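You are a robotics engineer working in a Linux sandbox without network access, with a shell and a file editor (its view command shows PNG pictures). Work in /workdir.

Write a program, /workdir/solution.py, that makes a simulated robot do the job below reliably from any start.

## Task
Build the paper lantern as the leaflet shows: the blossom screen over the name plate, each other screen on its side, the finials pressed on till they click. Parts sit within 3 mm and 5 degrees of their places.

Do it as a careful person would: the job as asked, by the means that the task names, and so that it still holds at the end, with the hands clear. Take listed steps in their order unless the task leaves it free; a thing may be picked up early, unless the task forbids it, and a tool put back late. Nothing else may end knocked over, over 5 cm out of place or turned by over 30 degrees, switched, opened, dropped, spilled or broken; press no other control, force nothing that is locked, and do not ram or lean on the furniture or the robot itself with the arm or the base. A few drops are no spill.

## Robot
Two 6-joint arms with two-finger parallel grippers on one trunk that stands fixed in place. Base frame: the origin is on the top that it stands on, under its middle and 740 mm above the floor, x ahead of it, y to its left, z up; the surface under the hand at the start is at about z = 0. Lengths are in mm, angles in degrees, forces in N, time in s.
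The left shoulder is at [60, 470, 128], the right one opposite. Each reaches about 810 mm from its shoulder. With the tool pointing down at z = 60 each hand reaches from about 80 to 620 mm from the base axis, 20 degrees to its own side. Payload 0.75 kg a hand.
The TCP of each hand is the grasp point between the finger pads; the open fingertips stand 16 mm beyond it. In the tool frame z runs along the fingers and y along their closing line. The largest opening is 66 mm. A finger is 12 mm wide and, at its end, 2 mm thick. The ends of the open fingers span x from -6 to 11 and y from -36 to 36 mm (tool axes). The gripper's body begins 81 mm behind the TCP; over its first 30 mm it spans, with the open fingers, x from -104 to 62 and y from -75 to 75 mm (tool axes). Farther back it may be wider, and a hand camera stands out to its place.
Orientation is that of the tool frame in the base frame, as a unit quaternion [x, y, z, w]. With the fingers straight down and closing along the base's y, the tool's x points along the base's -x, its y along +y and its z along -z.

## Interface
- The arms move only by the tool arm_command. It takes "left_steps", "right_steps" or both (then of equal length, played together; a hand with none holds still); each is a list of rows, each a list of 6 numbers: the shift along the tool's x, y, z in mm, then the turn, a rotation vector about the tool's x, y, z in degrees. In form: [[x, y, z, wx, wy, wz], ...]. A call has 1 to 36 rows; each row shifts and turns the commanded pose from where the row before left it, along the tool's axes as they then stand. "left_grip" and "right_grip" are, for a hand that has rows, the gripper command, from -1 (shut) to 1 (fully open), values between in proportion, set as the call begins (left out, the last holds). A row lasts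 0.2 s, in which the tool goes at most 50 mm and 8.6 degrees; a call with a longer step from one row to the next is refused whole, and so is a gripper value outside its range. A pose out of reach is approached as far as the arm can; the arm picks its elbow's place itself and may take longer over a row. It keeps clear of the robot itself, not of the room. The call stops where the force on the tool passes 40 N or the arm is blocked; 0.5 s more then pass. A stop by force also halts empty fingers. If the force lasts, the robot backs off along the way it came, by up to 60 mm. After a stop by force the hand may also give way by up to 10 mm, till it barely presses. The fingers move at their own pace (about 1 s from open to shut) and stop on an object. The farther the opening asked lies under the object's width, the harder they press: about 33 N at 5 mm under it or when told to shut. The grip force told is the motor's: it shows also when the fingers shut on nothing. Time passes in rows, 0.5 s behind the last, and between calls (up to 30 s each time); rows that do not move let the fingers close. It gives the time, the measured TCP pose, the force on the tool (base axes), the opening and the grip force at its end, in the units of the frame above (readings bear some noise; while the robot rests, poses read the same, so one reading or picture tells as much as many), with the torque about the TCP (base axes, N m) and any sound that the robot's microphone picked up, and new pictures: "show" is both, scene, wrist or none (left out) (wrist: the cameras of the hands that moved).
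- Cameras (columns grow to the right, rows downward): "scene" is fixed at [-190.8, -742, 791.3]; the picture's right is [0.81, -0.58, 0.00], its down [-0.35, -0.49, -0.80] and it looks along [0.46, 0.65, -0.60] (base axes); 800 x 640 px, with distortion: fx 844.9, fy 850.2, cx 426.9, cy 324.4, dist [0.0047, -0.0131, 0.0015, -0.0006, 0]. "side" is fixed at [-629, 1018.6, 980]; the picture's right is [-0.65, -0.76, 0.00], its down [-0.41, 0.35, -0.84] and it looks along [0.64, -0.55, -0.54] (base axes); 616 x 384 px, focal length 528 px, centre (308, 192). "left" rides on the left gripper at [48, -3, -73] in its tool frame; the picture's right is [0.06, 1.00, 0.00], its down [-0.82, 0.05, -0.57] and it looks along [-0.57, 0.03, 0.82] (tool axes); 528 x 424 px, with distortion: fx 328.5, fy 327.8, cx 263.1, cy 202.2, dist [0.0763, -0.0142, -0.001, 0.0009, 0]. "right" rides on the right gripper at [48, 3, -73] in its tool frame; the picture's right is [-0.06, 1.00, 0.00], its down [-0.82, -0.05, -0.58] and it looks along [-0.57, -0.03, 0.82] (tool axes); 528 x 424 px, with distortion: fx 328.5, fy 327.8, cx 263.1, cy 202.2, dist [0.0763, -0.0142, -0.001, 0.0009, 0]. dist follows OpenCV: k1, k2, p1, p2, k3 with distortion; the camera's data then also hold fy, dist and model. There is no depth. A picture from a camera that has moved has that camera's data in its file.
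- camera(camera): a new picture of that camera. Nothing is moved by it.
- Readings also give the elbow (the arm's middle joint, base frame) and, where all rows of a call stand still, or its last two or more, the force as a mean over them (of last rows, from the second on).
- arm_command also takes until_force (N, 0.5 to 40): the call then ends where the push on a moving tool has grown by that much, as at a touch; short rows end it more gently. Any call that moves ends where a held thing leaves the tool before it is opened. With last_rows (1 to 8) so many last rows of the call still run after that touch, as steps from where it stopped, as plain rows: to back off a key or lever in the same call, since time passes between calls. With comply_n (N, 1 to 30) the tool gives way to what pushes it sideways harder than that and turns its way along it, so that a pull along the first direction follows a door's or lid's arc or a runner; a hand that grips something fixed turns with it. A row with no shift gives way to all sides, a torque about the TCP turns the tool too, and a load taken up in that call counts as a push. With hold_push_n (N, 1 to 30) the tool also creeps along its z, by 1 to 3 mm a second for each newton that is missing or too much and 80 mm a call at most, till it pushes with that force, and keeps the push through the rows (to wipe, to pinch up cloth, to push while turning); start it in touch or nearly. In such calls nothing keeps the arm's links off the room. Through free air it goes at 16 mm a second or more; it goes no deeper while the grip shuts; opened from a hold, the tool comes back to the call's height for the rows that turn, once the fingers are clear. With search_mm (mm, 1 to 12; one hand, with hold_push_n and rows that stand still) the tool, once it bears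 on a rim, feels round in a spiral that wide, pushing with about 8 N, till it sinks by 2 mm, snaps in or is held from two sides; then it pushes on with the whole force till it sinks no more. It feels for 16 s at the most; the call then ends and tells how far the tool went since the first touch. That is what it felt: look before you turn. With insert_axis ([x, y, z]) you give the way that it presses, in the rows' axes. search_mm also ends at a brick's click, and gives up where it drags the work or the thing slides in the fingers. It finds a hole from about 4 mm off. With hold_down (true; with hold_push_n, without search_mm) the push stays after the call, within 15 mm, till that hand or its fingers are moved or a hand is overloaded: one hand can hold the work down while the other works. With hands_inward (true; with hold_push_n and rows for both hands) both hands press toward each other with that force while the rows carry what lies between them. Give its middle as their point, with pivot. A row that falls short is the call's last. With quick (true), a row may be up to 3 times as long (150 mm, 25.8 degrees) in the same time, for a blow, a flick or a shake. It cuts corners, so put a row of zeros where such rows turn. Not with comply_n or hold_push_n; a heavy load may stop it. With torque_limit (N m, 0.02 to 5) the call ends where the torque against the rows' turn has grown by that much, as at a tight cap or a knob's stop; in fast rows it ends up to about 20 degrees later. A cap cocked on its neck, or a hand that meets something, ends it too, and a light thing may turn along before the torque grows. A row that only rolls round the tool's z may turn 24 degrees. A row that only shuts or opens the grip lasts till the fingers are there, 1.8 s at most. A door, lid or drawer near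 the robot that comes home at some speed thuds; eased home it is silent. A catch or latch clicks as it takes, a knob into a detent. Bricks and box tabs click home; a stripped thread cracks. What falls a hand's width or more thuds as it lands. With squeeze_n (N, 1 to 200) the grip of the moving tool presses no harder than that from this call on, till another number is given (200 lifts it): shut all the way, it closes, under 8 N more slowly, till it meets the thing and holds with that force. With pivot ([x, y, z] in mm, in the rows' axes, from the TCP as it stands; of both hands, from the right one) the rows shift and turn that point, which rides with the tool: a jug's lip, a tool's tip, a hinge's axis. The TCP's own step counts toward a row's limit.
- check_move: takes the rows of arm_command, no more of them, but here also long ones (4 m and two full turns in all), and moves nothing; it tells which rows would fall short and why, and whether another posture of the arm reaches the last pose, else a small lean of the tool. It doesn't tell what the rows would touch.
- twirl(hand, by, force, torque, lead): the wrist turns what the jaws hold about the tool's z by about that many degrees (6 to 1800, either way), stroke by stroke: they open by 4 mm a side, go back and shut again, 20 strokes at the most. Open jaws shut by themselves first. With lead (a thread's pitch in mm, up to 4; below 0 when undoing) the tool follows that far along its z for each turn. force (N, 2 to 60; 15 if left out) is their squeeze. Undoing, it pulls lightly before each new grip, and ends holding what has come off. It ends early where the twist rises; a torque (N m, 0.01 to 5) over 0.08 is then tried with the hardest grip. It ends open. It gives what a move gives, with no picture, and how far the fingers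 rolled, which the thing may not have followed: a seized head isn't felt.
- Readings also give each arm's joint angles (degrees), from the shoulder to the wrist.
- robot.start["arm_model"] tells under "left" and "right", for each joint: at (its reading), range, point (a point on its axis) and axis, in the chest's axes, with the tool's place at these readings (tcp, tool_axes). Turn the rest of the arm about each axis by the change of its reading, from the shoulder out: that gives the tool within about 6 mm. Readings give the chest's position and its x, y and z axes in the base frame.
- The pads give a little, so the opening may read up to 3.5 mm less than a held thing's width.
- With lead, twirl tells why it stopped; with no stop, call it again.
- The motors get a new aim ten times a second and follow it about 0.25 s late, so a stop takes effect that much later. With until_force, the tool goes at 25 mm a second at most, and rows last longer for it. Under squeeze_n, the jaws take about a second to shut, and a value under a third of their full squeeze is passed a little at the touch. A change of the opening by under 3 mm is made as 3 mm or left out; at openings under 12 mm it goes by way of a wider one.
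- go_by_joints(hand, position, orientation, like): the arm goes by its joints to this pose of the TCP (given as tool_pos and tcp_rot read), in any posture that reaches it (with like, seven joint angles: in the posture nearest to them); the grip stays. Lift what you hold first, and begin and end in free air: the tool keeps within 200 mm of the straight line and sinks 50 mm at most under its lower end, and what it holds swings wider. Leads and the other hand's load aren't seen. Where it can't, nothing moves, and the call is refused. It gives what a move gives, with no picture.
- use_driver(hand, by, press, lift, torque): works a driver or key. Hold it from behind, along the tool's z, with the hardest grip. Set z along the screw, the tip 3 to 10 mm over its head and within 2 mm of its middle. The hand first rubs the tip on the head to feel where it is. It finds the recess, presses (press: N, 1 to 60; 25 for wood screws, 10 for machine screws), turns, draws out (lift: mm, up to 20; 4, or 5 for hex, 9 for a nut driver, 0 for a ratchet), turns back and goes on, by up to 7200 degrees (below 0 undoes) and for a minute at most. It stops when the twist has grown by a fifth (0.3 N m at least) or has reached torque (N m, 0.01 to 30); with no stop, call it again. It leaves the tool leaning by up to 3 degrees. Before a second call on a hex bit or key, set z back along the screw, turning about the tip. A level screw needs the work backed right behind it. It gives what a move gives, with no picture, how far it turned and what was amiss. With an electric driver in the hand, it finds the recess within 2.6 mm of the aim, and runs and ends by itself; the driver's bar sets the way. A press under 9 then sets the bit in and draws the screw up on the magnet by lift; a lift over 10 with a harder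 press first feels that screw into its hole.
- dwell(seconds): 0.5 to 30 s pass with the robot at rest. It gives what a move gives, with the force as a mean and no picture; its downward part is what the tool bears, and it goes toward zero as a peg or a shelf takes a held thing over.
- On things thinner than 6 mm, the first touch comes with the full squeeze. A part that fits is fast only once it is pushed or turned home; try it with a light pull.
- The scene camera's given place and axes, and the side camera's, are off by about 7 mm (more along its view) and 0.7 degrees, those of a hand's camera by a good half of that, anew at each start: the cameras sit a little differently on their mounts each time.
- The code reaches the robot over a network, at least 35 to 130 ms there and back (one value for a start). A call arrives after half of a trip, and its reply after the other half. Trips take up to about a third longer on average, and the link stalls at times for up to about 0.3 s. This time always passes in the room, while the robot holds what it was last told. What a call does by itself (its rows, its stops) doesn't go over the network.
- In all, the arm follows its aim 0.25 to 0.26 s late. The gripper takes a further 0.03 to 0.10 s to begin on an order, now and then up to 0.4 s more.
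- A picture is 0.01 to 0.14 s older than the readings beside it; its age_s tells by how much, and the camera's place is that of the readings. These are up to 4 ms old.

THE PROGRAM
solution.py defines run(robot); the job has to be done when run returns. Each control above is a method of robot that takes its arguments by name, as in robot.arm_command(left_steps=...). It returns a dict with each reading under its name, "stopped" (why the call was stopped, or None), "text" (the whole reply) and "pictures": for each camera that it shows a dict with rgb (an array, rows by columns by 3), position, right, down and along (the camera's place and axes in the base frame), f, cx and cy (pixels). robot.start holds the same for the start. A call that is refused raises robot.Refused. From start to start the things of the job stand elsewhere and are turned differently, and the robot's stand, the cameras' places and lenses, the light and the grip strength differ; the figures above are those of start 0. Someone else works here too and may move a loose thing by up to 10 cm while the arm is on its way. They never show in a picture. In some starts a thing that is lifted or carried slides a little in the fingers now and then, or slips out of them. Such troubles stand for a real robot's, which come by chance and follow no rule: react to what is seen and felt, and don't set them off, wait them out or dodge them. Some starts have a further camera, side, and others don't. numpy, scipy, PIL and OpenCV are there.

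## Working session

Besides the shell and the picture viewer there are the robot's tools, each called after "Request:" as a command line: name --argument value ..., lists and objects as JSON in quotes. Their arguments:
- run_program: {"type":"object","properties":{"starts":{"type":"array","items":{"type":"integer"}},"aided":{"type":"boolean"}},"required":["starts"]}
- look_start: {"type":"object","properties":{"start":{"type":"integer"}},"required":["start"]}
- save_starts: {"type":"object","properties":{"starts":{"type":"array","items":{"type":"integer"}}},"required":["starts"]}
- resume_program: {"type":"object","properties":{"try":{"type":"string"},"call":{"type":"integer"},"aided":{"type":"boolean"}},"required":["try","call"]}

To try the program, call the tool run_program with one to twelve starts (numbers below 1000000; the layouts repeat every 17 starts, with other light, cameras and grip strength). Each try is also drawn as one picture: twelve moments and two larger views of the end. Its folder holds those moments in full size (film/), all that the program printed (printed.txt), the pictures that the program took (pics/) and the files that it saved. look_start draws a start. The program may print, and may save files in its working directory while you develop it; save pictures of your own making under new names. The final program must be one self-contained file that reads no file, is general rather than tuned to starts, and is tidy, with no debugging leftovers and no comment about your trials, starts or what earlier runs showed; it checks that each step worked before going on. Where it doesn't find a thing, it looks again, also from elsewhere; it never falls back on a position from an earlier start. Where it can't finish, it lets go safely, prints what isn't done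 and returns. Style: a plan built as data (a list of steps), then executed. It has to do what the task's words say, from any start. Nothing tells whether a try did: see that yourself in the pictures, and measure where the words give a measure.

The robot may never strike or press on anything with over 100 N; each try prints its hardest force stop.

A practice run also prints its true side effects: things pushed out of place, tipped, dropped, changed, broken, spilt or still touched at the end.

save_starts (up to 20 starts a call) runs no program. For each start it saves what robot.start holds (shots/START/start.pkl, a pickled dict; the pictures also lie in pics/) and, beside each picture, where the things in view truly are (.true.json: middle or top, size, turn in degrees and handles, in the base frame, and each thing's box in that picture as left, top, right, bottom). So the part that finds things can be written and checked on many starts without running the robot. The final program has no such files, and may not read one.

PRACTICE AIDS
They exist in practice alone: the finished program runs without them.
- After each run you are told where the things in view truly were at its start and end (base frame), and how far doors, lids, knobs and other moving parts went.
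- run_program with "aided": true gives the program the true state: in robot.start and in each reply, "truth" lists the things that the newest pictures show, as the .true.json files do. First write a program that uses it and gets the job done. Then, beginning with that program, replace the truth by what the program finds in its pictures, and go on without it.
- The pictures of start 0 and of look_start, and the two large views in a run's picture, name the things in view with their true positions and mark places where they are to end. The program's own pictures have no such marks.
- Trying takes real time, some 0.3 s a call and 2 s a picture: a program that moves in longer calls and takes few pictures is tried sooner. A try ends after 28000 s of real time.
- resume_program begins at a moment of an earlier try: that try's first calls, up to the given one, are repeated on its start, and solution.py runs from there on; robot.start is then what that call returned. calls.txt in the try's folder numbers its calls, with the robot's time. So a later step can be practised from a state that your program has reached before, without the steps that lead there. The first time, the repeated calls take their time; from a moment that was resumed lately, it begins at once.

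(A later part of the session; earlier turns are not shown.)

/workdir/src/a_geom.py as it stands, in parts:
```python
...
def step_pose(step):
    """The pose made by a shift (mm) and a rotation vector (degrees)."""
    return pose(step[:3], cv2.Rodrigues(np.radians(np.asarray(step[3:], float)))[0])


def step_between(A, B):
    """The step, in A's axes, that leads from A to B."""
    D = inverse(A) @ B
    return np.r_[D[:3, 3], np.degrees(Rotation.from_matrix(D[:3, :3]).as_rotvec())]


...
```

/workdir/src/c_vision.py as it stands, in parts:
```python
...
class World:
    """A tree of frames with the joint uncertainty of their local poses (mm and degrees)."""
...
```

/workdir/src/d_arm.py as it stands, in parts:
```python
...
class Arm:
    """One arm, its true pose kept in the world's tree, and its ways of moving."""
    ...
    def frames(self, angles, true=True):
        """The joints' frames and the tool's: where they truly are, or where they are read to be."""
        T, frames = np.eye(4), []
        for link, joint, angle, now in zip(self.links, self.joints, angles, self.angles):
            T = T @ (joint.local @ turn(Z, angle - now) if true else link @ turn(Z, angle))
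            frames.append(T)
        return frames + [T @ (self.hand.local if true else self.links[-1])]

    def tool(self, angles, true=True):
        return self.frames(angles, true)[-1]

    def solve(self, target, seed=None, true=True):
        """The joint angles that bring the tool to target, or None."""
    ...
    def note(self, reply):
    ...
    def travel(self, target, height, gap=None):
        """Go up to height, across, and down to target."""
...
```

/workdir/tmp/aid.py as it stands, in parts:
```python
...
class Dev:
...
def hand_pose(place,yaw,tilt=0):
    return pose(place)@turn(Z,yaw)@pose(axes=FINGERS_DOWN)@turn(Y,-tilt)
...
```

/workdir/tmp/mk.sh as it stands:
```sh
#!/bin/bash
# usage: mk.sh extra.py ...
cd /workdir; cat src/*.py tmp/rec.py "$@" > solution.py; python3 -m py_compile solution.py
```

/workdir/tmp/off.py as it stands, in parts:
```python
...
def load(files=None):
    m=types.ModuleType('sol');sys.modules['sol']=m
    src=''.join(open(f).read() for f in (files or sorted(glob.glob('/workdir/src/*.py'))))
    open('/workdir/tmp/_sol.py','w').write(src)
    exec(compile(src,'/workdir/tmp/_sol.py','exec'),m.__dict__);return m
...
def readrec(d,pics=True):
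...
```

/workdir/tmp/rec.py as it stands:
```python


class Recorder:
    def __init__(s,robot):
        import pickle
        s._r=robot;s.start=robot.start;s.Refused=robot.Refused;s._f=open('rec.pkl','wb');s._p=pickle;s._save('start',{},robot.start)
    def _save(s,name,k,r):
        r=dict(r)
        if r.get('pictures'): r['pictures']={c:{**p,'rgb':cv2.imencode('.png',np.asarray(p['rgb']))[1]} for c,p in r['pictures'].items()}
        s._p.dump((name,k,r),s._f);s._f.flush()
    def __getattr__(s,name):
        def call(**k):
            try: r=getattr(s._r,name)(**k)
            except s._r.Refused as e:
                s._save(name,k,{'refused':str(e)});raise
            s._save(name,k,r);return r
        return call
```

```bash
cd /workdir; grep -v '^look' runs/008_start1/printed.txt | cut -c1-170 | head -120
```

```text
left mount [ 49.69  -2.43 -71.61]
right mount [ 46.51   4.08 -73.56]
PICK post [-0.59  0.39 -0.41  0.07 -0.14 -0.03] [ 0.3 -0.7  1.7]
gap 19.3
in hand [0.3  0.   0.25 0.06 0.35 0.32] 19.3
  hover 14 [ 0.41 -0.04 27.11 -0.12 -0.22 -0.06] [ 3.2 -5.1  0.6] [0.14 0.21 0.22]
  hover 8 [ 0.21  1.53 22.95  0.01  0.18 -0.12] [ 2.9 -5.3  0.1] [0.13 0.18 0.2 ]
  hover 4 [ 0.66 -0.63 21.86  0.03  0.42  0.01] [ 0.8  0.  -1. ] [0.12 0.17 0.2 ]
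  down 13.0 [-1.31 -1.96 20.12 -0.45  0.68  0.13] [ 0.3 -1.2  0.6] [-0.1   0.13 -0.22  0.76 -0.07 -0.1 ] None []
  down 7.0 [-2.15 -2.38 16.19 -0.57  0.87  0.13] [ 1.1 -1.   1.4] [-0.15  0.26 -0.1   0.76 -0.09 -0.16] None []
  down 0 [-3.68 -2.47 15.89 -0.55  0.79  0.08] [ 0.4 -0.5 13.7] [-0.25  0.76  0.39  0.79 -0.41 -0.17] None []
  down -6 [-8.18 -3.35 15.73 -1.05  1.72  0.2 ] [-0.2 -0.2 18.2] [-0.32  1.08  1.04  0.71 -0.72 -0.13] None []
SEATED post [-2.14 -0.05  1.57 -0.05  1.18 -0.26]
PICK post [-0.15  0.57  0.79  0.02  0.01  0.08] [ 0.1 -0.6  1.7]
gap 18.7
in hand [ 1.89 -0.11  1.97 -0.08 -0.97  0.29] 18.7
  hover 14 [ 0.93 -0.47 28.19  0.3  -0.1   0.05] [ 0.6 -3.7  0.9] [0.15 0.16 0.16]
  hover 8 [ 0.41 -0.03 20.52  0.01  0.09  0.04] [ 0.5 -3.4  1. ] [0.13 0.14 0.15]
  hover 4 [ 0.49 -0.23 19.71 -0.08  0.04  0.03] [ 1.2 -3.6  1.3] [0.11 0.12 0.14]
  down 13.0 [ 0.64 -0.87 15.62 -0.43 -0.05  0.04] [ 0.3 -3.2  1. ] [-0.2  -0.83  0.32  0.84 -0.16 -0.35] None []
  down 7.0 [ 0.05 -0.5  12.7  -0.47 -0.04  0.1 ] [ 0.  -0.8  1.9] [-0.19 -0.59  0.58  0.76 -0.58 -0.36] None []
  down 0 [-0.02 -0.4   8.2  -0.64 -0.1   0.08] [-0.7  0.9  1.8] [-0.25 -0.25  0.59  0.8  -0.76 -0.47] None []
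  down -6 [-0.01 -0.42  2.5  -0.75 -0.14  0.1 ] [-0.2  0.6  2. ] [-0.29 -0.06  0.37  0.83 -0.61 -0.45] None []
SEATED post [-0.15 -0.23 -0.35 -0.05 -0.23  0.08]
PICK post [ 0.5  -0.91  0.65 -0.09 -0.07 -0.12] [-0.2 -0.3  1.3]
gap 18.7
in hand [-0.57  0.09  1.43 -0.1   0.33 -0.23] 18.7
  hover 14 [-0.4   0.2  28.75 -0.41 -0.11 -0.  ] [ 0.3 -0.1  2. ] [0.16 0.2  0.21]
  hover 8 [ 0.47 -0.45 20.86 -0.17 -0.16 -0.1 ] [ 0.3 -0.4  1.6] [0.15 0.18 0.21]
  hover 4 [ 0.7  -0.82 17.5   0.06 -0.28 -0.16] [ 1.3 -1.2  1.5] [0.13 0.15 0.2 ]
  down 13.0 [-1.23  0.23 15.53  0.33  0.16  0.  ] [ 0.9 -1.6  1.3] [-0.15  0.36 -0.06  0.57 -0.22 -0.25] None []
  down 7.0 [-0.53  0.12 10.62  0.36  0.16 -0.11] [1.  0.1 2.2] [-0.26  0.5  -0.02  0.63 -0.36 -0.3 ] None []
  down 0 [-0.52  0.15  2.87  0.3   0.09 -0.1 ] [-0.3  0.1  1.8] [-0.21  0.41 -0.02  0.55 -0.39 -0.2 ] None []
  down -6 [-0.66  0.38  0.04  0.22  0.01 -0.09] [-2.1  3.  12.8] [-0.25  0.58  0.33  0.57 -0.84 -0.27] None []
SEATED post [-0.72  0.29 -0.25  0.07  0.19  0.05]
PICK post [-0.41  0.02  0.59  0.33 -0.09 -0.13] [-0.2  1.   0.6]
gap 18.9
in hand [ 1.96  1.58  1.42  0.93 -0.8   0.07] 18.7
  hover 14 [ 0.92  0.44 28.04 -0.06 -0.02 -0.25] [-0.6 -0.9  1.3] [0.18 0.21 0.2 ]
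  hover 8 [-0.11  0.1  22.82 -0.08 -0.02  0.16] [-1.3  0.   1.8] [0.15 0.18 0.19]
  hover 4 [-0.06  0.17 19.02 -0.08 -0.08  0.18] [-0.2 -0.4  1.2] [0.14 0.17 0.18]
  down 13.0 [-0.05 -0.02 11.6   0.11  0.14 -0.16] [-0.6  0.   0.1] [-0.49  0.23 -0.24  0.84  0.17 -0.75] None []
  down 7.0 [-0.4  -0.02  6.84  0.03  0.26 -0.13] [ 0.5 -1.   1.4] [-0.5   0.22  0.06  0.8  -0.29 -0.78] None []
  down 0 [-0.41  0.01  0.42  0.05  0.13 -0.11] [-0.3 -1.   0.8] [-0.37  0.35  0.05  0.78 -0.28 -0.65] None []
  down -6 [ 1.22  0.4  -0.    0.06 -0.24 -0.01] [-1.9  2.5 18. ] [-0.42  1.1   0.31  0.78 -0.55 -0.67] None []
SEATED post [-1.25 -0.01 -1.76  0.13  0.69 -0.03]
PICK blue [ 0.07  0.25  0.08 -0.05 -0.33  0.16] [ 1.9 -4.5  0.3]
gap 4.7
in hand [-0.02 -0.66 -0.43 -0.37 -0.3   0.41] 4.9
  hover 14 [  1.73  -0.7  124.77  -0.03  -0.69   0.16] [ 0.3 -4.3  1.9] [0.29 0.62 0.22]
  hover 8 [ -0.06   0.56 119.39   0.14  -0.17   0.03] [ 1.6 -2.7  2.7] [0.26 0.56 0.2 ]
  hover 4 [ -0.1   -0.49 115.4   -0.29   0.24   0.06] [ 1.  -2.7  1.5] [0.24 0.52 0.19]
  down 109.0 [  0.65   0.57 109.91  -0.09  -0.     0.09] [ 0.3 -2.4  1.7] [-0.46 -0.66  0.28  0.57 -0.34 -0.4 ] None []
  down 103.0 [  0.49   0.68 101.91   0.02   0.03   0.02] [ 1.3 -3.4  1.6] [-0.51 -0.55 -0.18  0.71  0.   -0.51] None []
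  down 71.0 [-0.08  0.31 72.76 -0.28 -0.02 -0.  ] [ 0.4 -1.5  0.9] [-0.57 -0.17 -0.06  0.57 -0.1  -0.4 ] None []
  down 0 [ 0.2  -0.56  4.39 -0.6   0.1   0.13] [-0.2 -0.2  1.8] [-0.39  0.07  0.23  0.39 -0.3  -0.2 ] None []
  down -6 [ 1.2  -3.91  1.53 -1.74 -0.52  0.02] [-2.9 -1.  11.6] [-0.76  0.51  0.2   0.95  0.16 -0.97] None []
SEATED blue [ 0.82 -0.3   1.17 -0.05 -0.16  0.04]
PICK red [ 0.31 -1.35  0.05  0.07  0.14 -0.13] [ 3.4 -6.8 -0.1]
gap 4.7
in hand [-0.53  1.43 -0.79  0.79 -0.52  0.36] 4.9
  hover 14 [  0.95   0.14 126.06  -0.08  -0.21   0.21] [ 3.3 -3.4  2.5] [0.39 0.76 0.34]
  hover 8 [  0.49  -0.6  118.63  -0.18  -0.21  -0.12] [ 2.7 -4.1  1.9] [0.34 0.68 0.31]
  hover 4 [  0.26   0.68 115.16   0.11  -0.16   0.04] [ 2.5 -3.1  1.3] [0.32 0.63 0.29]
  down 109.0 [  0.86  -0.3  108.19  -0.04  -0.26   0.06] [ 3.1 -2.4  1.4] [-0.23 -0.45 -0.43  0.73  0.24 -0.31] None []
  down 103.0 [  0.71  -0.23 103.14  -0.08  -0.33  -0.16] [ 1.9 -2.8  1.7] [-0.15 -0.41 -0.35  0.54  0.09 -0.06] None []
  down 71.0 [ 1.96  1.02 76.    0.55 -0.67  0.09] [ 1.3 -1.6  0.9] [-0.05  0.04 -0.04  0.6   0.02 -0.09] None []
  down 0 [ 0.73  1.69  8.62  0.56 -0.68 -0.03] [0.7 0.7 1.4] [-0.06  0.6  -0.07  0.72 -0.18 -0.28] None []
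  down -6 [ 1.94  2.3   1.12  0.88 -1.05  0.03] [0.1 0.7 2.4] [-0.13  0.55 -0.22  0.8   0.24 -0.31] None []
SEATED red [ 2.43  1.94  0.79  0.87 -1.    0.06]
PICK pink [-0.76  0.86 -2.48 -0.05 -0.36 -0.01] [ 2.5 -6.8  0.8]
gap 4.9
in hand [-0.18 -0.77 -2.37 -0.45 -1.17  0.22] 4.9
  hover 14 [  1.6    0.31 125.41   0.21  -0.14   0.11] [ 1.7 -2.9  1.5] [0.39 0.96 0.39]
  hover 8 [  0.56  -0.03 120.42  -0.09  -0.45   0.07] [-0.3 -0.8 -0.3] [0.34 0.9  0.34]
  hover 4 [ -0.85   1.03 116.53   0.19  -0.24   0.04] [ 1.  -1.2  0.9] [0.31 0.84 0.31]
  down 109.0 [  1.18   1.   111.17   0.27  -0.71   0.11] [ 1.2 -0.4  1.4] [-0.77  0.37 -0.37  1.39  0.4  -0.95] None []
  down 103.0 [  1.77  -0.37 106.27   0.17  -0.92  -0.  ] [-1.  -1.   1.2] [-0.85  0.46 -0.28  1.29  0.24 -0.96] None []
  down 71.0 [ 0.35  0.42 75.88  0.26 -0.51 -0.03] [-0.2 -0.8  1.3] [-0.81  0.62  0.02  1.46 -0.34 -1.02] None []
  down 0 [-0.52  2.04  4.79  0.38 -0.17 -0.09] [0.5 0.1 2.1] [-0.63  0.63 -0.19  1.56 -0.05 -1.2 ] None []
  down -6 [ 1.71  3.79  1.26  0.21 -0.55  0.04] [-0.4  5.8 12. ] [-0.23  0.79  0.33  1.32 -0.61 -0.83] None []
SEATED pink [ 1.59  2.5  -1.13  1.47 -0.34  0.1 ]
PICK green [  10.37   14.68 -102.94   -1.06    1.42    0.16] [ 0.4 -1.3  1.7]
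gap 0.0
in hand [ 56.07 -15.9  -86.53  -1.29  -1.16   0.33] 0.0
  hover 14 [  60.66 -225.31  242.29  -48.88    6.73  -18.04] [ 2.9 -5.4  3.8] [0.68 0.74 0.45]
  hover 8 [289.17 -30.99 424.33 -87.86   4.11  37.68] [ 2.3 -1.5  0.8] [0.83 0.84 0.69]
  hover 4 [481.94 378.68 161.49 -53.79   8.17  65.91] [-3.7 -0.7 -1.6] [0.98 1.13 0.82]
  down 109.0 [477.65 350.36 155.69 -54.93  12.02  63.71] [-0.4  0.8 -1. ] [ 292.97  -33.05   66.52 -232.93  143.77  103.22] None []
  down 103.0 [472.25 333.71 162.99 -55.84  13.45  62.6 ] [0.2 0.8 0.9] [ 292.55  -32.33   66.69 -234.37  142.69  103.94] None []
  down 71.0 [469.05 300.79 166.67 -58.67  17.32  60.47] [-1.2 -1.6 -0.9] [ 291.67  -34.02   73.01 -237.61  137.6   106.88] None []
  down 0 [464.28 283.89 162.98 -59.86  20.45  59.71] [-2.4 -0.5 -0.8] [ 291.47  -35.69   86.92 -239.76  125.03  112.88] None []
  down -6 [461.8  278.77 168.61 -60.18  20.77  59.08] [ 0.1 -0.6 -0.4] [ 291.38  -37.25   91.8  -240.79  122.24  112.23] None []
SEATED green [460.47 277.71 156.35 -59.85  22.11  59.48]
[-0.2  -0.09 -0.01  0.03 -0.   -5.6 ] [ 0.82  0.23 -0.16 -1.47 -0.3   1.08]
```

View /workdir/runs/008_start1/film.png

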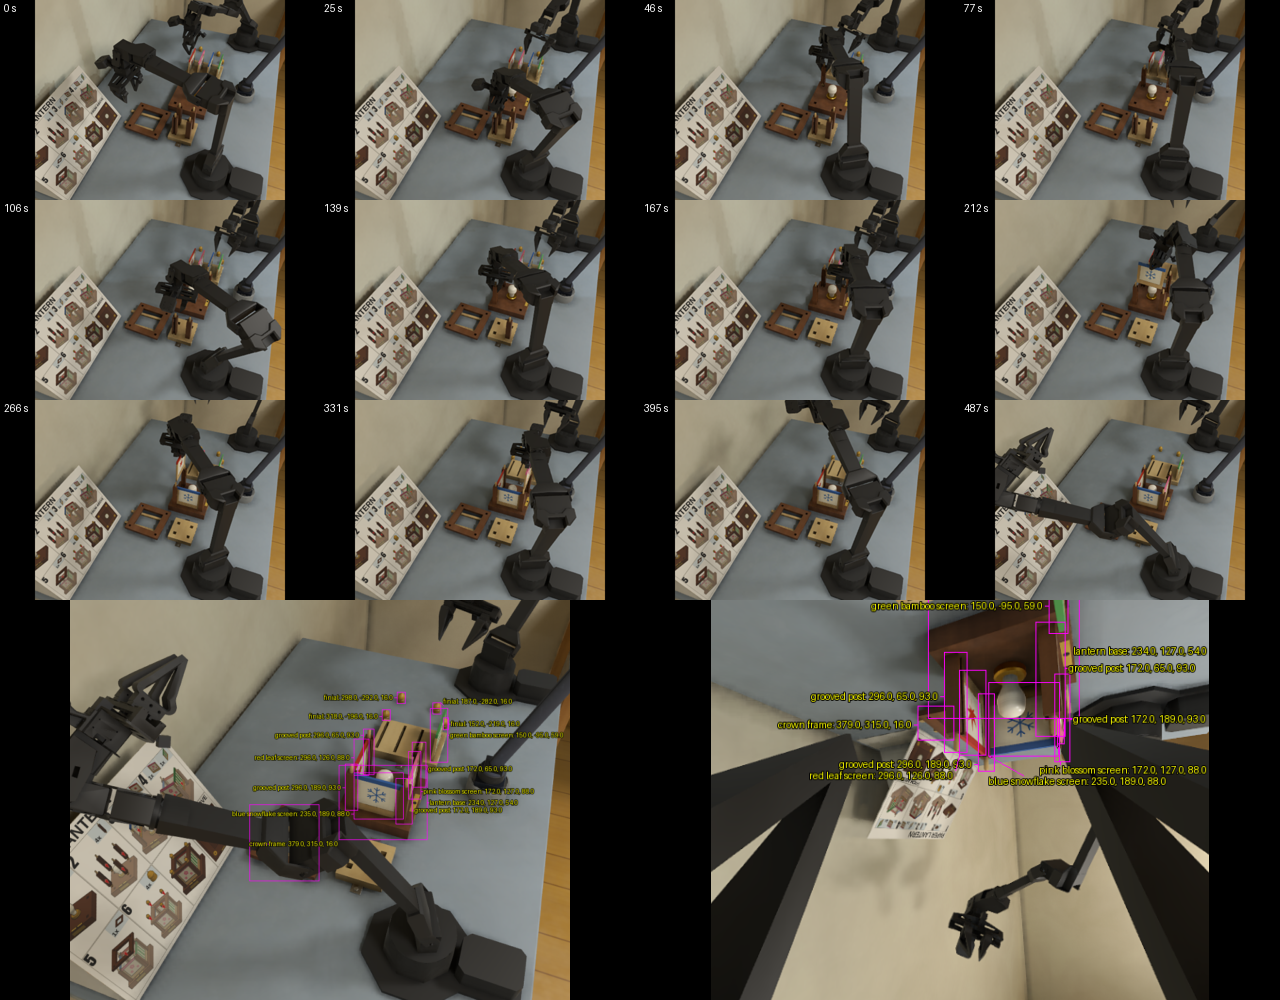

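```bash
cd /workdir; python3 - <<'EOF'
import sys;sys.path.insert(0,'/workdir/tmp')
from off import *
R=readrec('/workdir/runs/008_start1',False)
std=('t:','left_','right_','chest','left joints','right joints')
keys=set()
for i,(n,k,r) in enumerate(R):
    keys|=set(r)
    if n=='arm_command':
        ex=[l for l in r['text'].split('\n') if not l.startswith(std)]
        if ex or 305<i<325: print(i,[x for x in k],r['t'],r['left_tool_pos'],r['right_tool_pos'],r['stopped'],ex)
print(keys)
EOF
sed -n 1,8p runs/008_start1/calls.txt | cut -c1-200; ls runs/008_start1/o*_left.jpg | tail -15
```

```text
100 ['right_steps'] 126.4 [295.7, 189.0, 167.5] [147.8, -79.1, 184.6] None ["right hand out of reach, approached as far as the arm can: row 1 (row 1: the arm would meet the robot's body; short by 14.0 mm and 0.0 degrees)"]
139 ['right_steps'] 167.6 [171.8, 190.3, 167.2] [147.7, -78.7, 185.8] None ["right hand out of reach, approached as far as the arm can: row 1 (row 1: the arm would meet the robot's body; short by 34.0 mm and 2.0 degrees)"]
298 ['left_grip', 'left_steps'] 356.1 [164.3, -36.6, 238.8] [192.4, -380.5, 256.7] None ["left hand out of reach, approached as far as the arm can: row 9 (row 9: the arm would meet the robot's body; short by 28.0 mm and 0.0 degrees)"]
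302 ['left_steps'] 362.0 [165.1, -41.7, 203.4] [192.7, -380.5, 257.1] None ["left hand out of reach, approached as far as the arm can: row 2 (row 2: the arm would meet the robot's body; short by 5.0 mm and 0.0 degrees)"]
303 ['left_steps'] 363.1 [164.4, -41.6, 198.1] [192.8, -380.5, 257.1] None ["left hand out of reach, approached as far as the arm can: row 2 (row 2: the arm would meet the robot's body; short by 4.0 mm and 0.0 degrees)"]
306 ['left_steps'] 371.4 [194.2, -2.5, 379.1] [193.0, -380.3, 256.9] None ['left hand out of reach, approached as far as the arm can: row 25 (row 25: the arm is stretched; short by 6.0 mm and 0.0 degrees)']
307 ['left_steps'] 372.4 [196.8, 0.4, 378.8] [193.1, -380.3, 256.9] None ['left hand out of reach, approached as far as the arm can: row 2 (row 2: the arm is stretched; short by 9.0 mm and 0.0 degrees)']
309 ['left_steps'] 373.6 [196.8, 0.5, 379.0] [193.1, -380.3, 256.9] None ['left hand out of reach, approached as far as the arm can: row 1 (row 1: the arm is stretched; short by 35.0 mm and 1.0 degrees)']
310 ['right_steps'] 378.0 [197.2, -0.9, 375.0] [173.1, -221.8, 271.9] None []
313 ['left_steps'] 386.3 [287.1, 3.2, 390.1] [173.2, -221.5, 271.3] None []
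316 ['left_steps'] 394.8 [350.1, 67.9, 481.7] [173.1, -221.4, 271.0] None []
317 ['left_steps'] 402.7 [402.3, 189.1, 486.1] [173.1, -221.3, 270.8] None []
318 ['left_steps'] 403.7 [403.7, 191.2, 484.7] [173.1, -221.3, 270.8] None []
321 ['left_steps'] 412.2 [477.7, 302.0, 471.0] [173.1, -221.3, 270.5] None []
322 ['left_steps'] 420.0 [539.4, 410.1, 420.1] [173.0, -221.3, 270.5] None []
323 ['left_steps'] 427.9 [603.7, 515.2, 356.6] [173.0, -221.3, 270.5] None []
324 ['left_steps'] 430.5 [615.8, 536.7, 339.3] [173.0, -221.3, 270.4] None ['left hand out of reach, approached as far as the arm can: row 10 (row 10: the arm is stretched; short by 4.0 mm and 0.0 degrees)']
327 ['left_steps'] 432.9 [615.9, 526.1, 341.1] [173.0, -221.3, 270.4] None ['left hand out of reach, approached as far as the arm can: row 5 (row 5: the arm is stretched; short by 5.0 mm and 1.0 degrees)']
328 ['left_steps'] 434.1 [617.2, 518.8, 340.5] [173.0, -221.3, 270.4] None ['left hand out of reach, approached as far as the arm can: row 3 (row 3: the arm is stretched; short by 5.0 mm and 1.0 degrees)']
329 ['left_steps'] 435.1 [617.8, 517.3, 339.2] [173.0, -221.2, 270.4] None ['left hand out of reach, approached as far as the arm can: row 2 (row 2: the arm is stretched; short by 5.0 mm and 1.0 degrees)']
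330 ['left_steps'] 436.0 [620.9, 518.1, 326.0] [173.0, -221.2, 270.4] None ['left hand out of reach, approached as far as the arm can: row 1 (row 1: the arm is stretched; short by 4.0 mm and 1.0 degrees)']
331 ['left_steps'] 437.2 [618.6, 519.2, 330.9] [173.0, -221.2, 270.4] None ['left hand out of reach, approached as far as the arm can: row 3 (row 3: the arm is stretched; short by 3.0 mm and 0.0 degrees)']
337 ['left_steps'] 441.9 [619.0, 489.6, 331.8] [173.0, -221.2, 270.4] None ['left hand out of reach, approached as far as the arm can: row 6 (row 6: the arm is stretched; short by 5.0 mm and 1.0 degrees)']
340 ['left_steps'] 444.0 [620.3, 480.2, 324.3] [173.0, -221.2, 270.4] None ['left hand out of reach, approached as far as the arm can: row 4 (row 4: the arm is stretched; short by 4.0 mm and 1.0 degrees)']
348 ['left_steps'] 466.1 [465.2, 369.2, 197.9] [172.9, -221.2, 270.4] None ['left hand out of reach, approached as far as the arm can: row 30 (row 30: joint 5 at its end (1 is at the shoulder); short by 6.0 mm and 2.0 degrees)']
349 ['left_steps'] 466.9 [464.9, 367.4, 197.4] [172.9, -221.2, 270.4] None ['left hand out of reach, approached as far as the arm can: row 1 (row 1: joint 5 at its end (1 is at the shoulder); short by 5.0 mm and 1.0 degrees)']
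350 ['left_steps'] 470.7 [432.8, 273.1, 214.1] [172.9, -221.2, 270.4] None ['left hand out of reach, approached as far as the arm can: row 16 (row 16: joint 4 at its end (1 is at the shoulder); short by 9.0 mm and 2.0 degrees)']
351 ['left_steps'] 471.7 [431.7, 269.8, 218.4] [172.9, -221.2, 270.4] None ['left hand out of reach, approached as far as the arm can: row 2 (row 2: joint 4 at its end (1 is at the shoulder); short by 8.0 mm and 2.0 degrees)']
353 ['left_steps'] 485.0 [464.4, 453.3, 571.2] [172.9, -221.2, 270.4] None ['left hand out of reach, approached as far as the arm can: row 24 (row 24: the arm is stretched; short by 3.0 mm and 0.0 degrees)']
{'right_ft_force', 'right_joint angles', 'right_grasp_force', 'left_finger_gap', 'left_joint angles', 'right_elbow', 'pictures', 'right_tcp_rot', 'left_ft_force', 'arm_model', 'left hand out of reach, approached as far as the arm can', 'right_mean force', 'left_mean force', 'taken', 'chest position', 'chest axes', 'left_tcp_rot', 'left_grasp_force', 'text', 'left_tool_pos', 'left_elbow', 't', 'right hand out of reach, approached as far as the arm can', "left joints allow a turn about the tool's z of", 'stopped', 'right_tool_pos', 'truth', 'left_torque', "right joints allow a turn about the tool's z of", 'right_finger_gap', 'right_torque'}
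1 3.6 s arm_command
2 3.7 s camera
3 7.0 s arm_command
4 7.1 s camera
5 9.7 s arm_command
6 9.8 s camera
7 13.1 s arm_command
8 13.2 s camera
runs/008_start1/o099_left.jpg
runs/008_start1/o100_left.jpg
runs/008_start1/o101_left.jpg
runs/008_start1/o102_left.jpg
runs/008_start1/o103_left.jpg
runs/008_start1/o104_left.jpg
runs/008_start1/o105_left.jpg
runs/008_start1/o106_left.jpg
runs/008_start1/o107_left.jpg
runs/008_start1/o108_left.jpg
runs/008_start1/o109_left.jpg
runs/008_start1/o110_left.jpg
runs/008_start1/o111_left.jpg
runs/008_start1/o112_left.jpg
runs/008_start1/o113_left.jpg
```

```bash
cd /workdir; cat > tmp/e3.py <<'EOF'
import pickle,time
def run(robot):
    d=Dev(robot);L,R,w=d.left,d.right,d.world
    R.travel(hand_pose((350,-480,250),0),250)
    L.travel(hand_pose((300,200,300),-60),300)
    cur=L.tool(L.aim,False)
    def chk(poses):
        P=[cur]+poses
        return robot.check_move(left_steps=[step_between(A,B).tolist() for A,B in zip(P,P[1:])])
    r=chk([hand_pose((x,-37,200),-90,30) for x in range(250,60,-10)]);print(r)
    out=[]
    for yaw,tilt in[(-90,35),(-90,0),(0,0),(-180,0)]:
      for y in(250,150,80,0,-60,-95):
        for z in(30,110,200,280):
            xs=list(range(240,-1,-8));P=[hand_pose((x,y,z),yaw,tilt) for x in xs]
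            if L.solve(P[5]) is None: continue
            r=chk(P);out.append((yaw,tilt,y,z,r['text']))
            print(yaw,tilt,y,z,r['text'][:260].replace('\n',' | '))
    pickle.dump(out,open('chk.pkl','wb'))
EOF
tmp/mk.sh tmp/aid.py tmp/e3.py
```

```text
(no output)
```

Request:
run_program --starts '[1]' --aided true

```text
start 1: the program ran to its end; ended at 17 s after 81 calls; force stops 0; side effects: none; picture: runs/009_start1/film.png
truly, at the start (base frame, mm): lantern base middle [234.0, 127.0, 54.0], turned -90.0 degrees; grooved post middle [185.0, 342.0, 81.0], turned -90.0 degrees; grooved post middle [245.0, 342.0, 81.0], turned 0.0 degrees; grooved post middle [185.0, 287.0, 81.0], turned -90.0 degrees; grooved post middle [245.0, 287.0, 81.0], turned 180.0 degrees; pink blossom screen middle [250.0, -95.0, 59.0], turned -90.0 degrees; green bamboo screen middle [150.0, -95.0, 59.0], turned -90.0 degrees; red leaf screen middle [300.0, -95.0, 59.0], turned -90.0 degrees; blue snowflake screen middle [200.0, -95.0, 59.0], turned -90.0 degrees; crown frame middle [379.0, 315.0, 16.0], turned -93.0 degrees; finial middle [152.0, -219.0, 16.0], turned 174.0 degrees; finial middle [187.0, -282.0, 16.0], turned 174.0 degrees; finial middle [318.0, -196.0, 16.0], turned -179.0 degrees; finial middle [298.0, -292.0, 16.0], turned -167.0 degrees; lantern leaflet middle [606.0, 540.0, 133.0], turned -89.0 degrees
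truly, at the end (base frame, mm): lantern base middle [234.0, 127.0, 54.0], turned -90.0 degrees; grooved post middle [185.0, 342.0, 81.0], turned -90.0 degrees; grooved post middle [245.0, 342.0, 81.0], turned 0.0 degrees; grooved post middle [185.0, 287.0, 81.0], turned -90.0 degrees; grooved post middle [245.0, 287.0, 81.0], turned 180.0 degrees; pink blossom screen middle [250.0, -95.0, 59.0], turned -90.0 degrees; green bamboo screen middle [150.0, -95.0, 59.0], turned -90.0 degrees; red leaf screen middle [300.0, -95.0, 59.0], turned -90.0 degrees; blue snowflake screen middle [200.0, -95.0, 59.0], turned -90.0 degrees; crown frame middle [379.0, 315.0, 16.0], turned -93.0 degrees; finial middle [152.0, -219.0, 16.0], turned 174.0 degrees; finial middle [187.0, -282.0, 16.0], turned 174.0 degrees; finial middle [298.0, -292.0, 16.0], turned -167.0 degrees
1, 22, 23, 24, 25, 26, 27, 28, 29, 30, 31 (row 13: the arm would meet the robot's body; short by 7.0 mm and 0.0 degrees; no clear posture reaches the last pose from here)
-180 0 80 110 left hand would fall short: row 13, 14, 15, 16, 17, 18, 19, 20, 21, 22, 23, 24, 25, 26, 27, 28, 29, 30, 31 (row 13: the arm would meet the robot's body; short by 9.0 mm and 0.0 degrees; no clear posture reaches the last pose from here)
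-180 0 80 200 left hand would fall short: row 13, 14, 15, 16, 17, 18, 19, 20, 21, 22, 23, 24, 25, 26, 27, 28, 29, 30, 31 (row 13: the arm would meet the robot's body; short by 10.0 mm and 0.0 degrees; no clear posture reaches the last pose from here)
-180 0 80 280 left hand would fall short: row 12, 13, 14, 15, 16, 17, 18, 19, 20, 21, 22, 23, 24, 25, 26, 27, 28, 29, 30, 31 (row 12: the arm would meet the robot's body; short by 3.0 mm and 0.0 degrees; no clear posture reaches the last pose from here)
-180 0 0 30 left hand would fall short: row 11, 12, 13, 14, 15, 16, 17, 18, 19, 20, 21, 22, 23, 24, 25, 26, 27, 28, 29, 30, 31 (row 11: the arm would meet the robot's body; short by 9.0 mm and 0.0 degrees; no clear posture reaches the last pose from here)
-180 0 0 110 left hand would fall short: row 10, 11, 12, 13, 14, 15, 16, 17, 18, 19, 20, 21, 22, 23, 24, 25, 26, 27, 28, 29, 30, 31 (row 10: the arm would meet the robot's body; short by 4.0 mm and 0.0 degrees; no clear posture reaches the last pose from here)
-180 0 0 200 left hand would fall short: row 10, 11, 12, 13, 14, 15, 16, 17, 18, 19, 20, 21, 22, 23, 24, 25, 26, 27, 28, 29, 30, 31 (row 10: the arm would meet the robot's body; short by 5.0 mm and 0.0 degrees; no clear posture reaches the last pose from here)
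-180 0 -60 30 left hand would fall short: row 9, 10, 11, 12, 13, 14, 15, 16, 17, 18, 19, 20, 21, 22, 23, 24, 25, 26, 27, 28, 29, 30, 31 (row 9: the arm would meet the robot's body; short by 8.0 mm and 0.0 degrees; no clear posture reaches the last pose from here)
-180 0 -60 110 left hand would fall short: row 9, 10, 11, 12, 13, 14, 15, 16, 17, 18, 19, 20, 21, 22, 23, 24, 25, 26, 27, 28, 29, 30, 31 (row 9: the arm would meet the robot's body; short by 9.0 mm and 0.0 degrees; no clear posture reaches the last pose from here)
-180 0 -95 30 left hand would fall short: row 8, 9, 10, 11, 12, 13, 14, 15, 16, 17, 18, 19, 20, 21, 22, 23, 24, 25, 26, 27, 28, 29, 30, 31 (row 8: the arm would meet the robot's body; short by 8.0 mm and 0.0 degrees; no clear posture reaches the last pose from here)
```

```bash
cd /workdir; head -1 runs/009_start1/printed.txt | cut -c1-900; python3 - <<'EOF'
import pickle,re
o=pickle.load(open('runs/009_start1/chk.pkl','rb'))
T={}
for yaw,tilt,y,z,t in o:
    m=re.search(r'\(row (\d+): ([^;]*); short by ([\d.]+)',t)
    T.setdefault((yaw,tilt,y),[]).append('z%d:%s'%(z,'ok' if not m else '%d%s'%(240-8*(int(m[1])-1),'' if 'body' in m[2] else '('+m[2]+')')))
for k,v in T.items(): print(k,v)
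EOF
```

```text
left mount [ 49.69  -2.43 -71.61]
(-90, 35, 250) ['z30:80', 'z110:80', 'z200:80', 'z280:80']
(-90, 35, 150) ['z30:104', 'z110:104', 'z200:104', 'z280:104']
(-90, 35, 80) ['z30:120', 'z110:120', 'z200:120', 'z280:120']
(-90, 35, 0) ['z30:136', 'z110:136', 'z200:136', 'z280:136']
(-90, 35, -60) ['z30:152', 'z110:152', 'z200:152', 'z280:152']
(-90, 35, -95) ['z30:160', 'z110:160', 'z200:160', 'z280:160']
(-90, 0, 250) ['z30:104', 'z110:104', 'z200:104', 'z280:112']
(-90, 0, 150) ['z30:128', 'z110:128', 'z200:136', 'z280:136']
(-90, 0, 80) ['z30:144', 'z110:144', 'z200:152', 'z280:152']
(-90, 0, 0) ['z30:160', 'z110:168', 'z200:168']
(-90, 0, -60) ['z30:176', 'z110:176']
(-90, 0, -95) ['z30:184']
(0, 0, 250) ['z30:104', 'z110:104', 'z200:104', 'z280:112']
(0, 0, 150) ['z30:128', 'z110:128', 'z200:128', 'z280:136']
(0, 0, 80) ['z30:144', 'z110:144', 'z200:144', 'z280:152']
(0, 0, 0) ['z30:160', 'z110:168', 'z200:168']
(0, 0, -60) ['z30:176', 'z110:176']
(0, 0, -95) ['z30:184']
(-180, 0, 250) ['z30:104', 'z110:104', 'z200:104', 'z280:112']
(-180, 0, 150) ['z30:128', 'z110:128', 'z200:128', 'z280:136']
(-180, 0, 80) ['z30:144', 'z110:144', 'z200:144', 'z280:152']
(-180, 0, 0) ['z30:160', 'z110:168', 'z200:168']
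(-180, 0, -60) ['z30:176', 'z110:176']
(-180, 0, -95) ['z30:184']
```

```bash
cd /workdir; python3 - <<'EOF'
import json,glob,numpy as np
for k in range(17):
    T={}
    for f in glob.glob(f'shots/{k}/pics/*.true.json'):
        for t in json.load(open(f))['things']: T[(t['name'],tuple(t['centre']))]=t
    g=lambda n:[t for t in T.values() if n in t['name']]
    b=g('base')[0];x,y,_=b['centre'];phi=np.radians(b['yaw']+90)
    c=np.array([x,y])-62*np.array([np.cos(phi),np.sin(phi)]);u=np.array([-np.sin(phi),np.cos(phi)])
    ok=[s for s in range(-200,260,5) if (c+s*u)[0]>=60+.24*(470-(c+s*u)[1])]
    print(k,'base',x,y,b['yaw']+90,'front s ok',(ok[0],ok[-1]) if ok else None,'green',g('green')[0]['centre'][:2],'crown',g('crown')[0]['centre'][:2],'fin',[tuple(int(v) for v in t['centre'][:2]) for t in g('finial')])
EOF
```

```text
0 base 178.0 100.0 -12.0 front s ok (65, 255) green [150.0, -95.0] crown [376.0, 335.0] fin [(84, -111), (92, -251), (188, -207), (174, -292)]
1 base 234.0 127.0 0.0 front s ok (-120, 255) green [150.0, -95.0] crown [379.0, 315.0] fin [(152, -219), (187, -282), (318, -196), (298, -292)]
2 base 225.0 114.0 13.0 front s ok (-200, 255) green [150.0, -95.0] crown [380.0, 336.0] fin [(97, -86), (151, -298), (386, -112), (174, -228)]
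3 base 250.0 71.0 8.0 front s ok (-200, 255) green [150.0, -145.0] crown [380.0, 285.0] fin [(210, -276), (173, -319), (312, -246), (296, -341)]
4 base 244.0 111.0 -18.0 front s ok (-80, 255) green [150.0, -95.0] crown [401.0, 343.0] fin [(334, -103), (86, -267), (277, -186), (335, -237)]
5 base 236.0 132.0 -2.0 front s ok (-120, 255) green [150.0, -95.0] crown [372.0, 341.0] fin [(141, -200), (149, -264), (361, -117), (261, -258)]
6 base 238.0 126.0 -3.0 front s ok (-115, 255) green [150.0, -95.0] crown [390.0, 326.0] fin [(87, -133), (120, -289), (392, -224), (255, -205)]
7 base 168.0 132.0 -15.0 front s ok (60, 255) green [150.0, -95.0] crown [382.0, 305.0] fin [(104, -136), (222, -212), (359, -85), (382, -138)]
8 base 225.0 116.0 -9.0 front s ok (-50, 255) green [150.0, -95.0] crown [396.0, 330.0] fin [(310, -245), (105, -168), (265, -191), (204, -215)]
9 base 190.0 139.0 7.0 front s ok (110, 255) green [150.0, -95.0] crown [395.0, 320.0] fin [(119, -186), (103, -286), (359, -86), (389, -251)]
10 base 173.0 97.0 -10.0 front s ok (90, 255) green [150.0, -95.0] crown [390.0, 316.0] fin [(79, -204), (155, -204), (167, -249), (327, -307)]
11 base 211.0 52.0 3.0 front s ok (65, 255) green [150.0, -145.0] crown [391.0, 254.0] fin [(328, -251), (143, -364), (389, -146), (179, -274)]
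12 base 194.0 72.0 10.0 front s ok None green [150.0, -145.0] crown [390.0, 285.0] fin [(97, -182), (403, -147), (335, -282)]
13 base 216.0 116.0 -13.0 front s ok (-30, 255) green [150.0, -95.0] crown [407.0, 327.0] fin [(115, -140), (146, -305), (133, -183), (354, -193)]
14 base 223.0 117.0 -15.0 front s ok (-45, 255) green [150.0, -95.0] crown [397.0, 334.0] fin [(108, -238), (335, -170), (302, -226), (396, -267)]
15 base 218.0 103.0 19.0 front s ok (-200, 65) green [200.0, -95.0] crown [443.0, 315.0] fin [(163, -204), (239, -231), (408, -202), (286, -279)]
16 base 194.0 130.0 5.0 front s ok (75, 255) green [150.0, -95.0] crown [390.0, 332.0] fin [(178, -223), (113, -253), (378, -107), (280, -211)]
```

```bash
cd /workdir; cat > tmp/stiff.py <<'EOF'
import sys;sys.path.insert(0,'/workdir/tmp')
from off import *
from scipy.spatial.transform import Rotation as Rot
m=load()
def table(run,side='left',upto=10**9):
    R=readrec(glob.glob('/workdir/runs/'+run+'*')[0],True)
    class Rb: start=R[0][2]
    a=m.Arm(Rb,m.World(),side);C=a.tool(a.aim,False);out=[];q=a.aim
    for i,(n,k,r) in enumerate(R[:upto]):
        if n!='arm_command' or side+'_steps' not in k: continue
        prev=a.angles.copy();pq=q
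        for s in k[side+'_steps']: C=C@m.step_pose(np.array(s))
        a.note(r)
        if r['stopped'] or any('out of reach' in x and side in x for x in r): C=a.tool(a.angles,False)
        q=a.solve(C,a.angles,False)
        *js,T=a.frames(a.angles,False)
        F=np.array(r[side+'_ft_force']);M=np.array(r[side+'_torque'])
        tau=np.array([j[:3,2]@(np.cross((T[:3,3]-j[:3,3])/1000,F)+M) for j in js])
        out.append((i,len(k[side+'_steps']),q-a.angles,tau,F,a.angles.copy(),a.angles-prev,q-pq))
    return out
if __name__=='__main__':
    o=table('008',upto=297)
    for i,n,lag,tau,F,q,dq,da in o[2:52]: print('%3d %2d'%(i,n),'lag',lag,'tau',tau,'dq',dq[[1,2,4]],'F',F[2])
EOF
python3 tmp/stiff.py
```

```text
 10 14 lag [-0.17  0.31  0.19  0.5  -0.26 -0.16] tau [ 0.1  -0.34 -0.53  0.01 -0.01 -0.06] dq [-2.78 11.42  0.23] F 1.7
 12  5 lag [-0.32  0.72  0.11  0.49 -0.27 -0.45] tau [-0.06 -0.46 -0.55 -0.02  0.09  0.01] dq [ 1.27  5.41 -6.92] F 2.2
 14  5 lag [-0.24  0.35  0.18  0.67 -0.21 -0.45] tau [ 0.15 -0.44 -0.47  0.08  0.09 -0.  ] dq [ 2.42  3.36 -5.07] F 2.0
 15  4 lag [-0.13  0.46  0.16  0.72 -0.14 -0.39] tau [ 0.08 -0.37 -0.61  0.03 -0.06 -0.  ] dq [ 0.58  1.62 -2.53] F 1.7
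 16  6 lag [ 0.03  0.45  0.13  0.54 -0.09 -0.05] tau [ 0.05 -1.18 -1.16  0.01  0.18 -0.01] dq [ 0.01  0.03 -0.05] F 5.0
 18  6 lag [-0.14 -0.34 -0.79  0.39  0.38 -0.13] tau [ 0.14  0.53  0.44  0.14 -0.25 -0.01] dq [-1.7  -3.4   5.85] F -2.6
 20 28 lag [-0.24 -1.64  0.96  0.77 -0.73 -0.33] tau [-0.1   0.21 -1.19 -0.06 -1.02 -0.  ] dq [ 40.31 -55.01  15.72] F 0.2
 24  2 lag [-0.28 -1.66  0.67  0.93 -0.58 -0.3 ] tau [-0.09 -0.03 -1.45 -0.12 -1.1  -0.01] dq [-1.62  3.3  -2.94] F 0.6
 27  3 lag [-0.43 -1.31  0.1   0.88 -0.17 -0.38] tau [ 0.07  0.15 -1.36  0.01 -1.13 -0.01] dq [-0.34  1.34 -1.32] F 0.1
 30  3 lag [-0.17 -0.76 -0.18  0.63 -0.    0.02] tau [-0.31  0.39  0.12 -0.16 -0.16 -0.01] dq [-0.08  0.31 -0.51] F -1.0
 33  4 lag [-0.04 -0.   -0.03  0.68 -0.05 -0.02] tau [ 0.15 -0.16 -0.36  0.06 -0.14  0.01] dq [-0.07  0.48 -0.92] F 0.6
 36  3 lag [-0.08  0.1   0.21  0.61 -0.26 -0.03] tau [-0.23 -0.52 -0.64 -0.04 -0.17  0.02] dq [ 0.1   0.55 -0.8 ] F 1.4
 39  3 lag [-0.15  0.6   0.68  0.73 -0.55 -0.04] tau [-0.04 -6.09 -3.93 -0.01  0.17 -0.  ] dq [-0.23  0.49 -0.95] F 13.7
 42  3 lag [-0.27  0.87  1.46  0.57 -0.98 -0.06] tau [ 0.18 -8.24 -5.22  0.    0.18 -0.05] dq [-0.62  1.   -1.76] F 18.2
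 45  6 lag [-0.24  0.34 -0.01  0.63  0.04 -0.37] tau [ 0.08 -0.4  -0.36  0.07 -0.    0.02] dq [ 0.53  1.47 -1.02] F 1.1
 46 10 lag [-0.02 -1.12 -0.17  0.24 -0.23  0.06] tau [0.17 0.68 0.79 0.1  0.22 0.01] dq [ 0.06 -9.7  11.16] F -1.9
 49 16 lag [-0.57  0.43 -0.13  0.81 -0.1  -0.7 ] tau [-0.13 -0.06 -0.62 -0.15 -0.17  0.02] dq [-48.66  55.43  -6.7 ] F 1.3
 51  5 lag [-0.3   0.62  0.04  0.79 -0.12 -0.7 ] tau [-0.09 -0.37 -0.34 -0.12  0.2  -0.03] dq [ 1.36  5.47 -7.08] F 2.0
 53  5 lag [-0.47  0.6   0.23  0.83 -0.41 -0.5 ] tau [ 0.1  -0.37 -0.62  0.06 -0.01 -0.01] dq [ 2.29  3.15 -4.8 ] F 2.0
 54  4 lag [-0.34  0.43  0.21  0.82 -0.23 -0.28] tau [ 0.08 -0.28 -0.54  0.03 -0.01 -0.02] dq [ 0.97  2.08 -3.16] F 1.7
 55  6 lag [-0.17  0.43  0.09  0.73  0.01 -0.32] tau [ 0.06 -1.44 -1.95  0.01  0.03 -0.  ] dq [-0.01  0.11 -0.24] F 7.0
 57  6 lag [-0.33 -0.54 -0.58  0.57  0.21 -0.4 ] tau [-0.04  0.63  0.88 -0.04 -0.07 -0.03] dq [-1.84 -3.57  6.3 ] F -3.3
 59 28 lag [-0.58 -0.65  0.13  0.96 -0.31 -0.65] tau [-0.25 -0.09 -0.73 -0.14 -0.43 -0.02] dq [ 37.03 -45.63   9.08] F 0.6
 63  3 lag [-0.59 -1.03  0.49  1.14 -0.58 -0.7 ] tau [ 0.19 -0.2  -1.12  0.02 -0.66 -0.01] dq [-0.05  1.5  -1.98] F 0.9
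 66  3 lag [-0.44 -1.11  0.14  1.01 -0.12 -0.58] tau [ 0.17 -0.29 -1.11  0.09 -0.61  0.01] dq [-0.13  1.66 -1.81] F 1.0
 69  2 lag [-0.29 -1.1   0.2   0.9  -0.12 -0.44] tau [-0.1  -0.38 -1.27 -0.05 -0.65  0.02] dq [-0.02  0.24 -0.33] F 1.3
 72  3 lag [-0.19 -0.85  0.37  0.78 -0.26 -0.35] tau [ 0.26 -0.24 -0.99  0.08 -0.49 -0.02] dq [ 0.03  0.74 -0.99] F 1.0
 75  3 lag [-0.21 -0.55  0.53  0.74 -0.58 -0.34] tau [ 0.13 -0.66 -0.63  0.07 -0.02 -0.04] dq [-0.06  0.68 -0.73] F 1.9
 78  3 lag [-0.26 -0.21  0.49  0.73 -0.68 -0.4 ] tau [ 0.15 -0.45  0.07  0.1   0.51  0.04] dq [ 0.01  0.91 -1.14] F 1.8
 81  3 lag [-0.33 -0.02  0.29  0.84 -0.53 -0.45] tau [-0.02 -0.61 -0.18  0.02  0.35  0.03] dq [ 0.12  0.93 -1.19] F 2.0
 84  6 lag [-0.33 -0.07  0.18  0.89 -0.13 -0.46] tau [ 0.12 -0.64 -0.26  0.12  0.15  0.03] dq [ 0.05  0.11 -0.41] F 1.6
 85 10 lag [-0.22 -1.32 -0.51  0.68 -0.01 -0.28] tau [-0.22  0.68  0.43 -0.03 -0.13  0.01] dq [-0.71 -8.27 10.82] F -1.9
 88 21 lag [-0.33  0.76  0.15  0.32 -0.26 -0.09] tau [-0.1  -0.22 -0.29 -0.15  0.12 -0.02] dq [-38.6   39.03  -2.22] F 1.4
 90  5 lag [-0.2   0.77  0.24  0.24 -0.23 -0.02] tau [-0.05 -0.24 -0.39 -0.01  0.09  0.01] dq [ 1.67  5.45 -7.23] F 1.6
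 92  5 lag [-0.13  0.96  0.08  0.19 -0.19 -0.08] tau [-0.02 -0.38 -0.69 -0.01 -0.01  0.03] dq [ 2.06  3.83 -5.05] F 2.2
 93  4 lag [-0.15  0.62  0.23  0.2  -0.09 -0.22] tau [ 0.07 -0.2  -0.26  0.07  0.09  0.01] dq [ 1.45  1.42 -2.87] F 1.3
 94  6 lag [-0.26  0.47  0.24  0.24 -0.19 -0.34] tau [ 0.09 -1.03 -1.29  0.12 -0.04  0.03] dq [ 0.15 -0.02  0.1 ] F 4.5
 96  6 lag [-0.2   0.01 -0.87  0.15  0.41 -0.15] tau [-0.04  0.48  0.54  0.09 -0.2   0.07] dq [-2.15 -3.48  5.97] F -2.7
 98 36 lag [-0.37 -0.28  0.24  0.65 -0.19 -0.74] tau [ 0.12 -0.05 -0.73  0.08 -0.4  -0.02] dq [ 24.76 -37.15  12.07] F 0.9
 99  3 lag [-0.35  0.52 -0.    0.64 -0.05 -0.63] tau [ 0.02 -0.45 -0.44  0.05  0.02  0.02] dq [ 0.16  5.95 -6.81] F 1.5
103  5 lag [-0.41 -0.    0.64  0.71 -0.57 -0.74] tau [-0.03 -0.62 -0.55 -0.11  0.06 -0.03] dq [ 1.47  1.01 -1.67] F 2.0
106  3 lag [-0.48 -0.17  0.37  0.8  -0.38 -0.83] tau [ 0.02 -0.47 -0.49 -0.02  0.01 -0.01] dq [-0.01  1.63 -1.75] F 1.6
109  2 lag [-0.26 -0.16  0.14  0.56 -0.26 -0.36] tau [-0.09 -0.45 -0.85 -0.01 -0.27  0.01] dq [-0.03  0.62 -0.72] F 1.5
112  3 lag [-0.02  0.11  0.3   0.37 -0.37  0.02] tau [ 0.09 -0.37 -0.8   0.12 -0.28  0.04] dq [ 0.03  0.36 -0.84] F 1.3
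115  3 lag [-0.16  0.33  0.23  0.49 -0.44 -0.18] tau [-0.34 -0.61 -0.61 -0.13  0.07  0.04] dq [ 0.08  0.87 -1.05] F 2.2
118  3 lag [-0.14  0.23  0.19  0.52 -0.46 -0.13] tau [ 0.07 -0.47 -0.24  0.07  0.25 -0.01] dq [ 0.54  0.87 -1.28] F 1.8
121  3 lag [-0.12  0.43  0.57  0.4  -0.9  -0.09] tau [-0.15 -4.25 -2.12 -0.01  1.15  0.03] dq [ 0.16  0.33 -0.63] F 12.8
124  6 lag [-0.15  0.32  0.16  0.67 -0.19 -0.2 ] tau [-0.03 -0.39  0.22  0.05  0.45  0.03] dq [ 0.11  0.4  -0.71] F 1.4
125 10 lag [-0.04 -0.73 -0.96  0.32  0.6  -0.08] tau [-0.12  0.56  0.51 -0.04 -0.06 -0.03] dq [-1.98 -7.45 10.52] F -1.9
128 14 lag [-0.75  0.11  0.11  0.59 -0.05 -0.54] tau [-0.05 -0.02 -0.59 -0.01 -0.23  0.02] dq [-37.22  31.74   4.84] F 1.1
```

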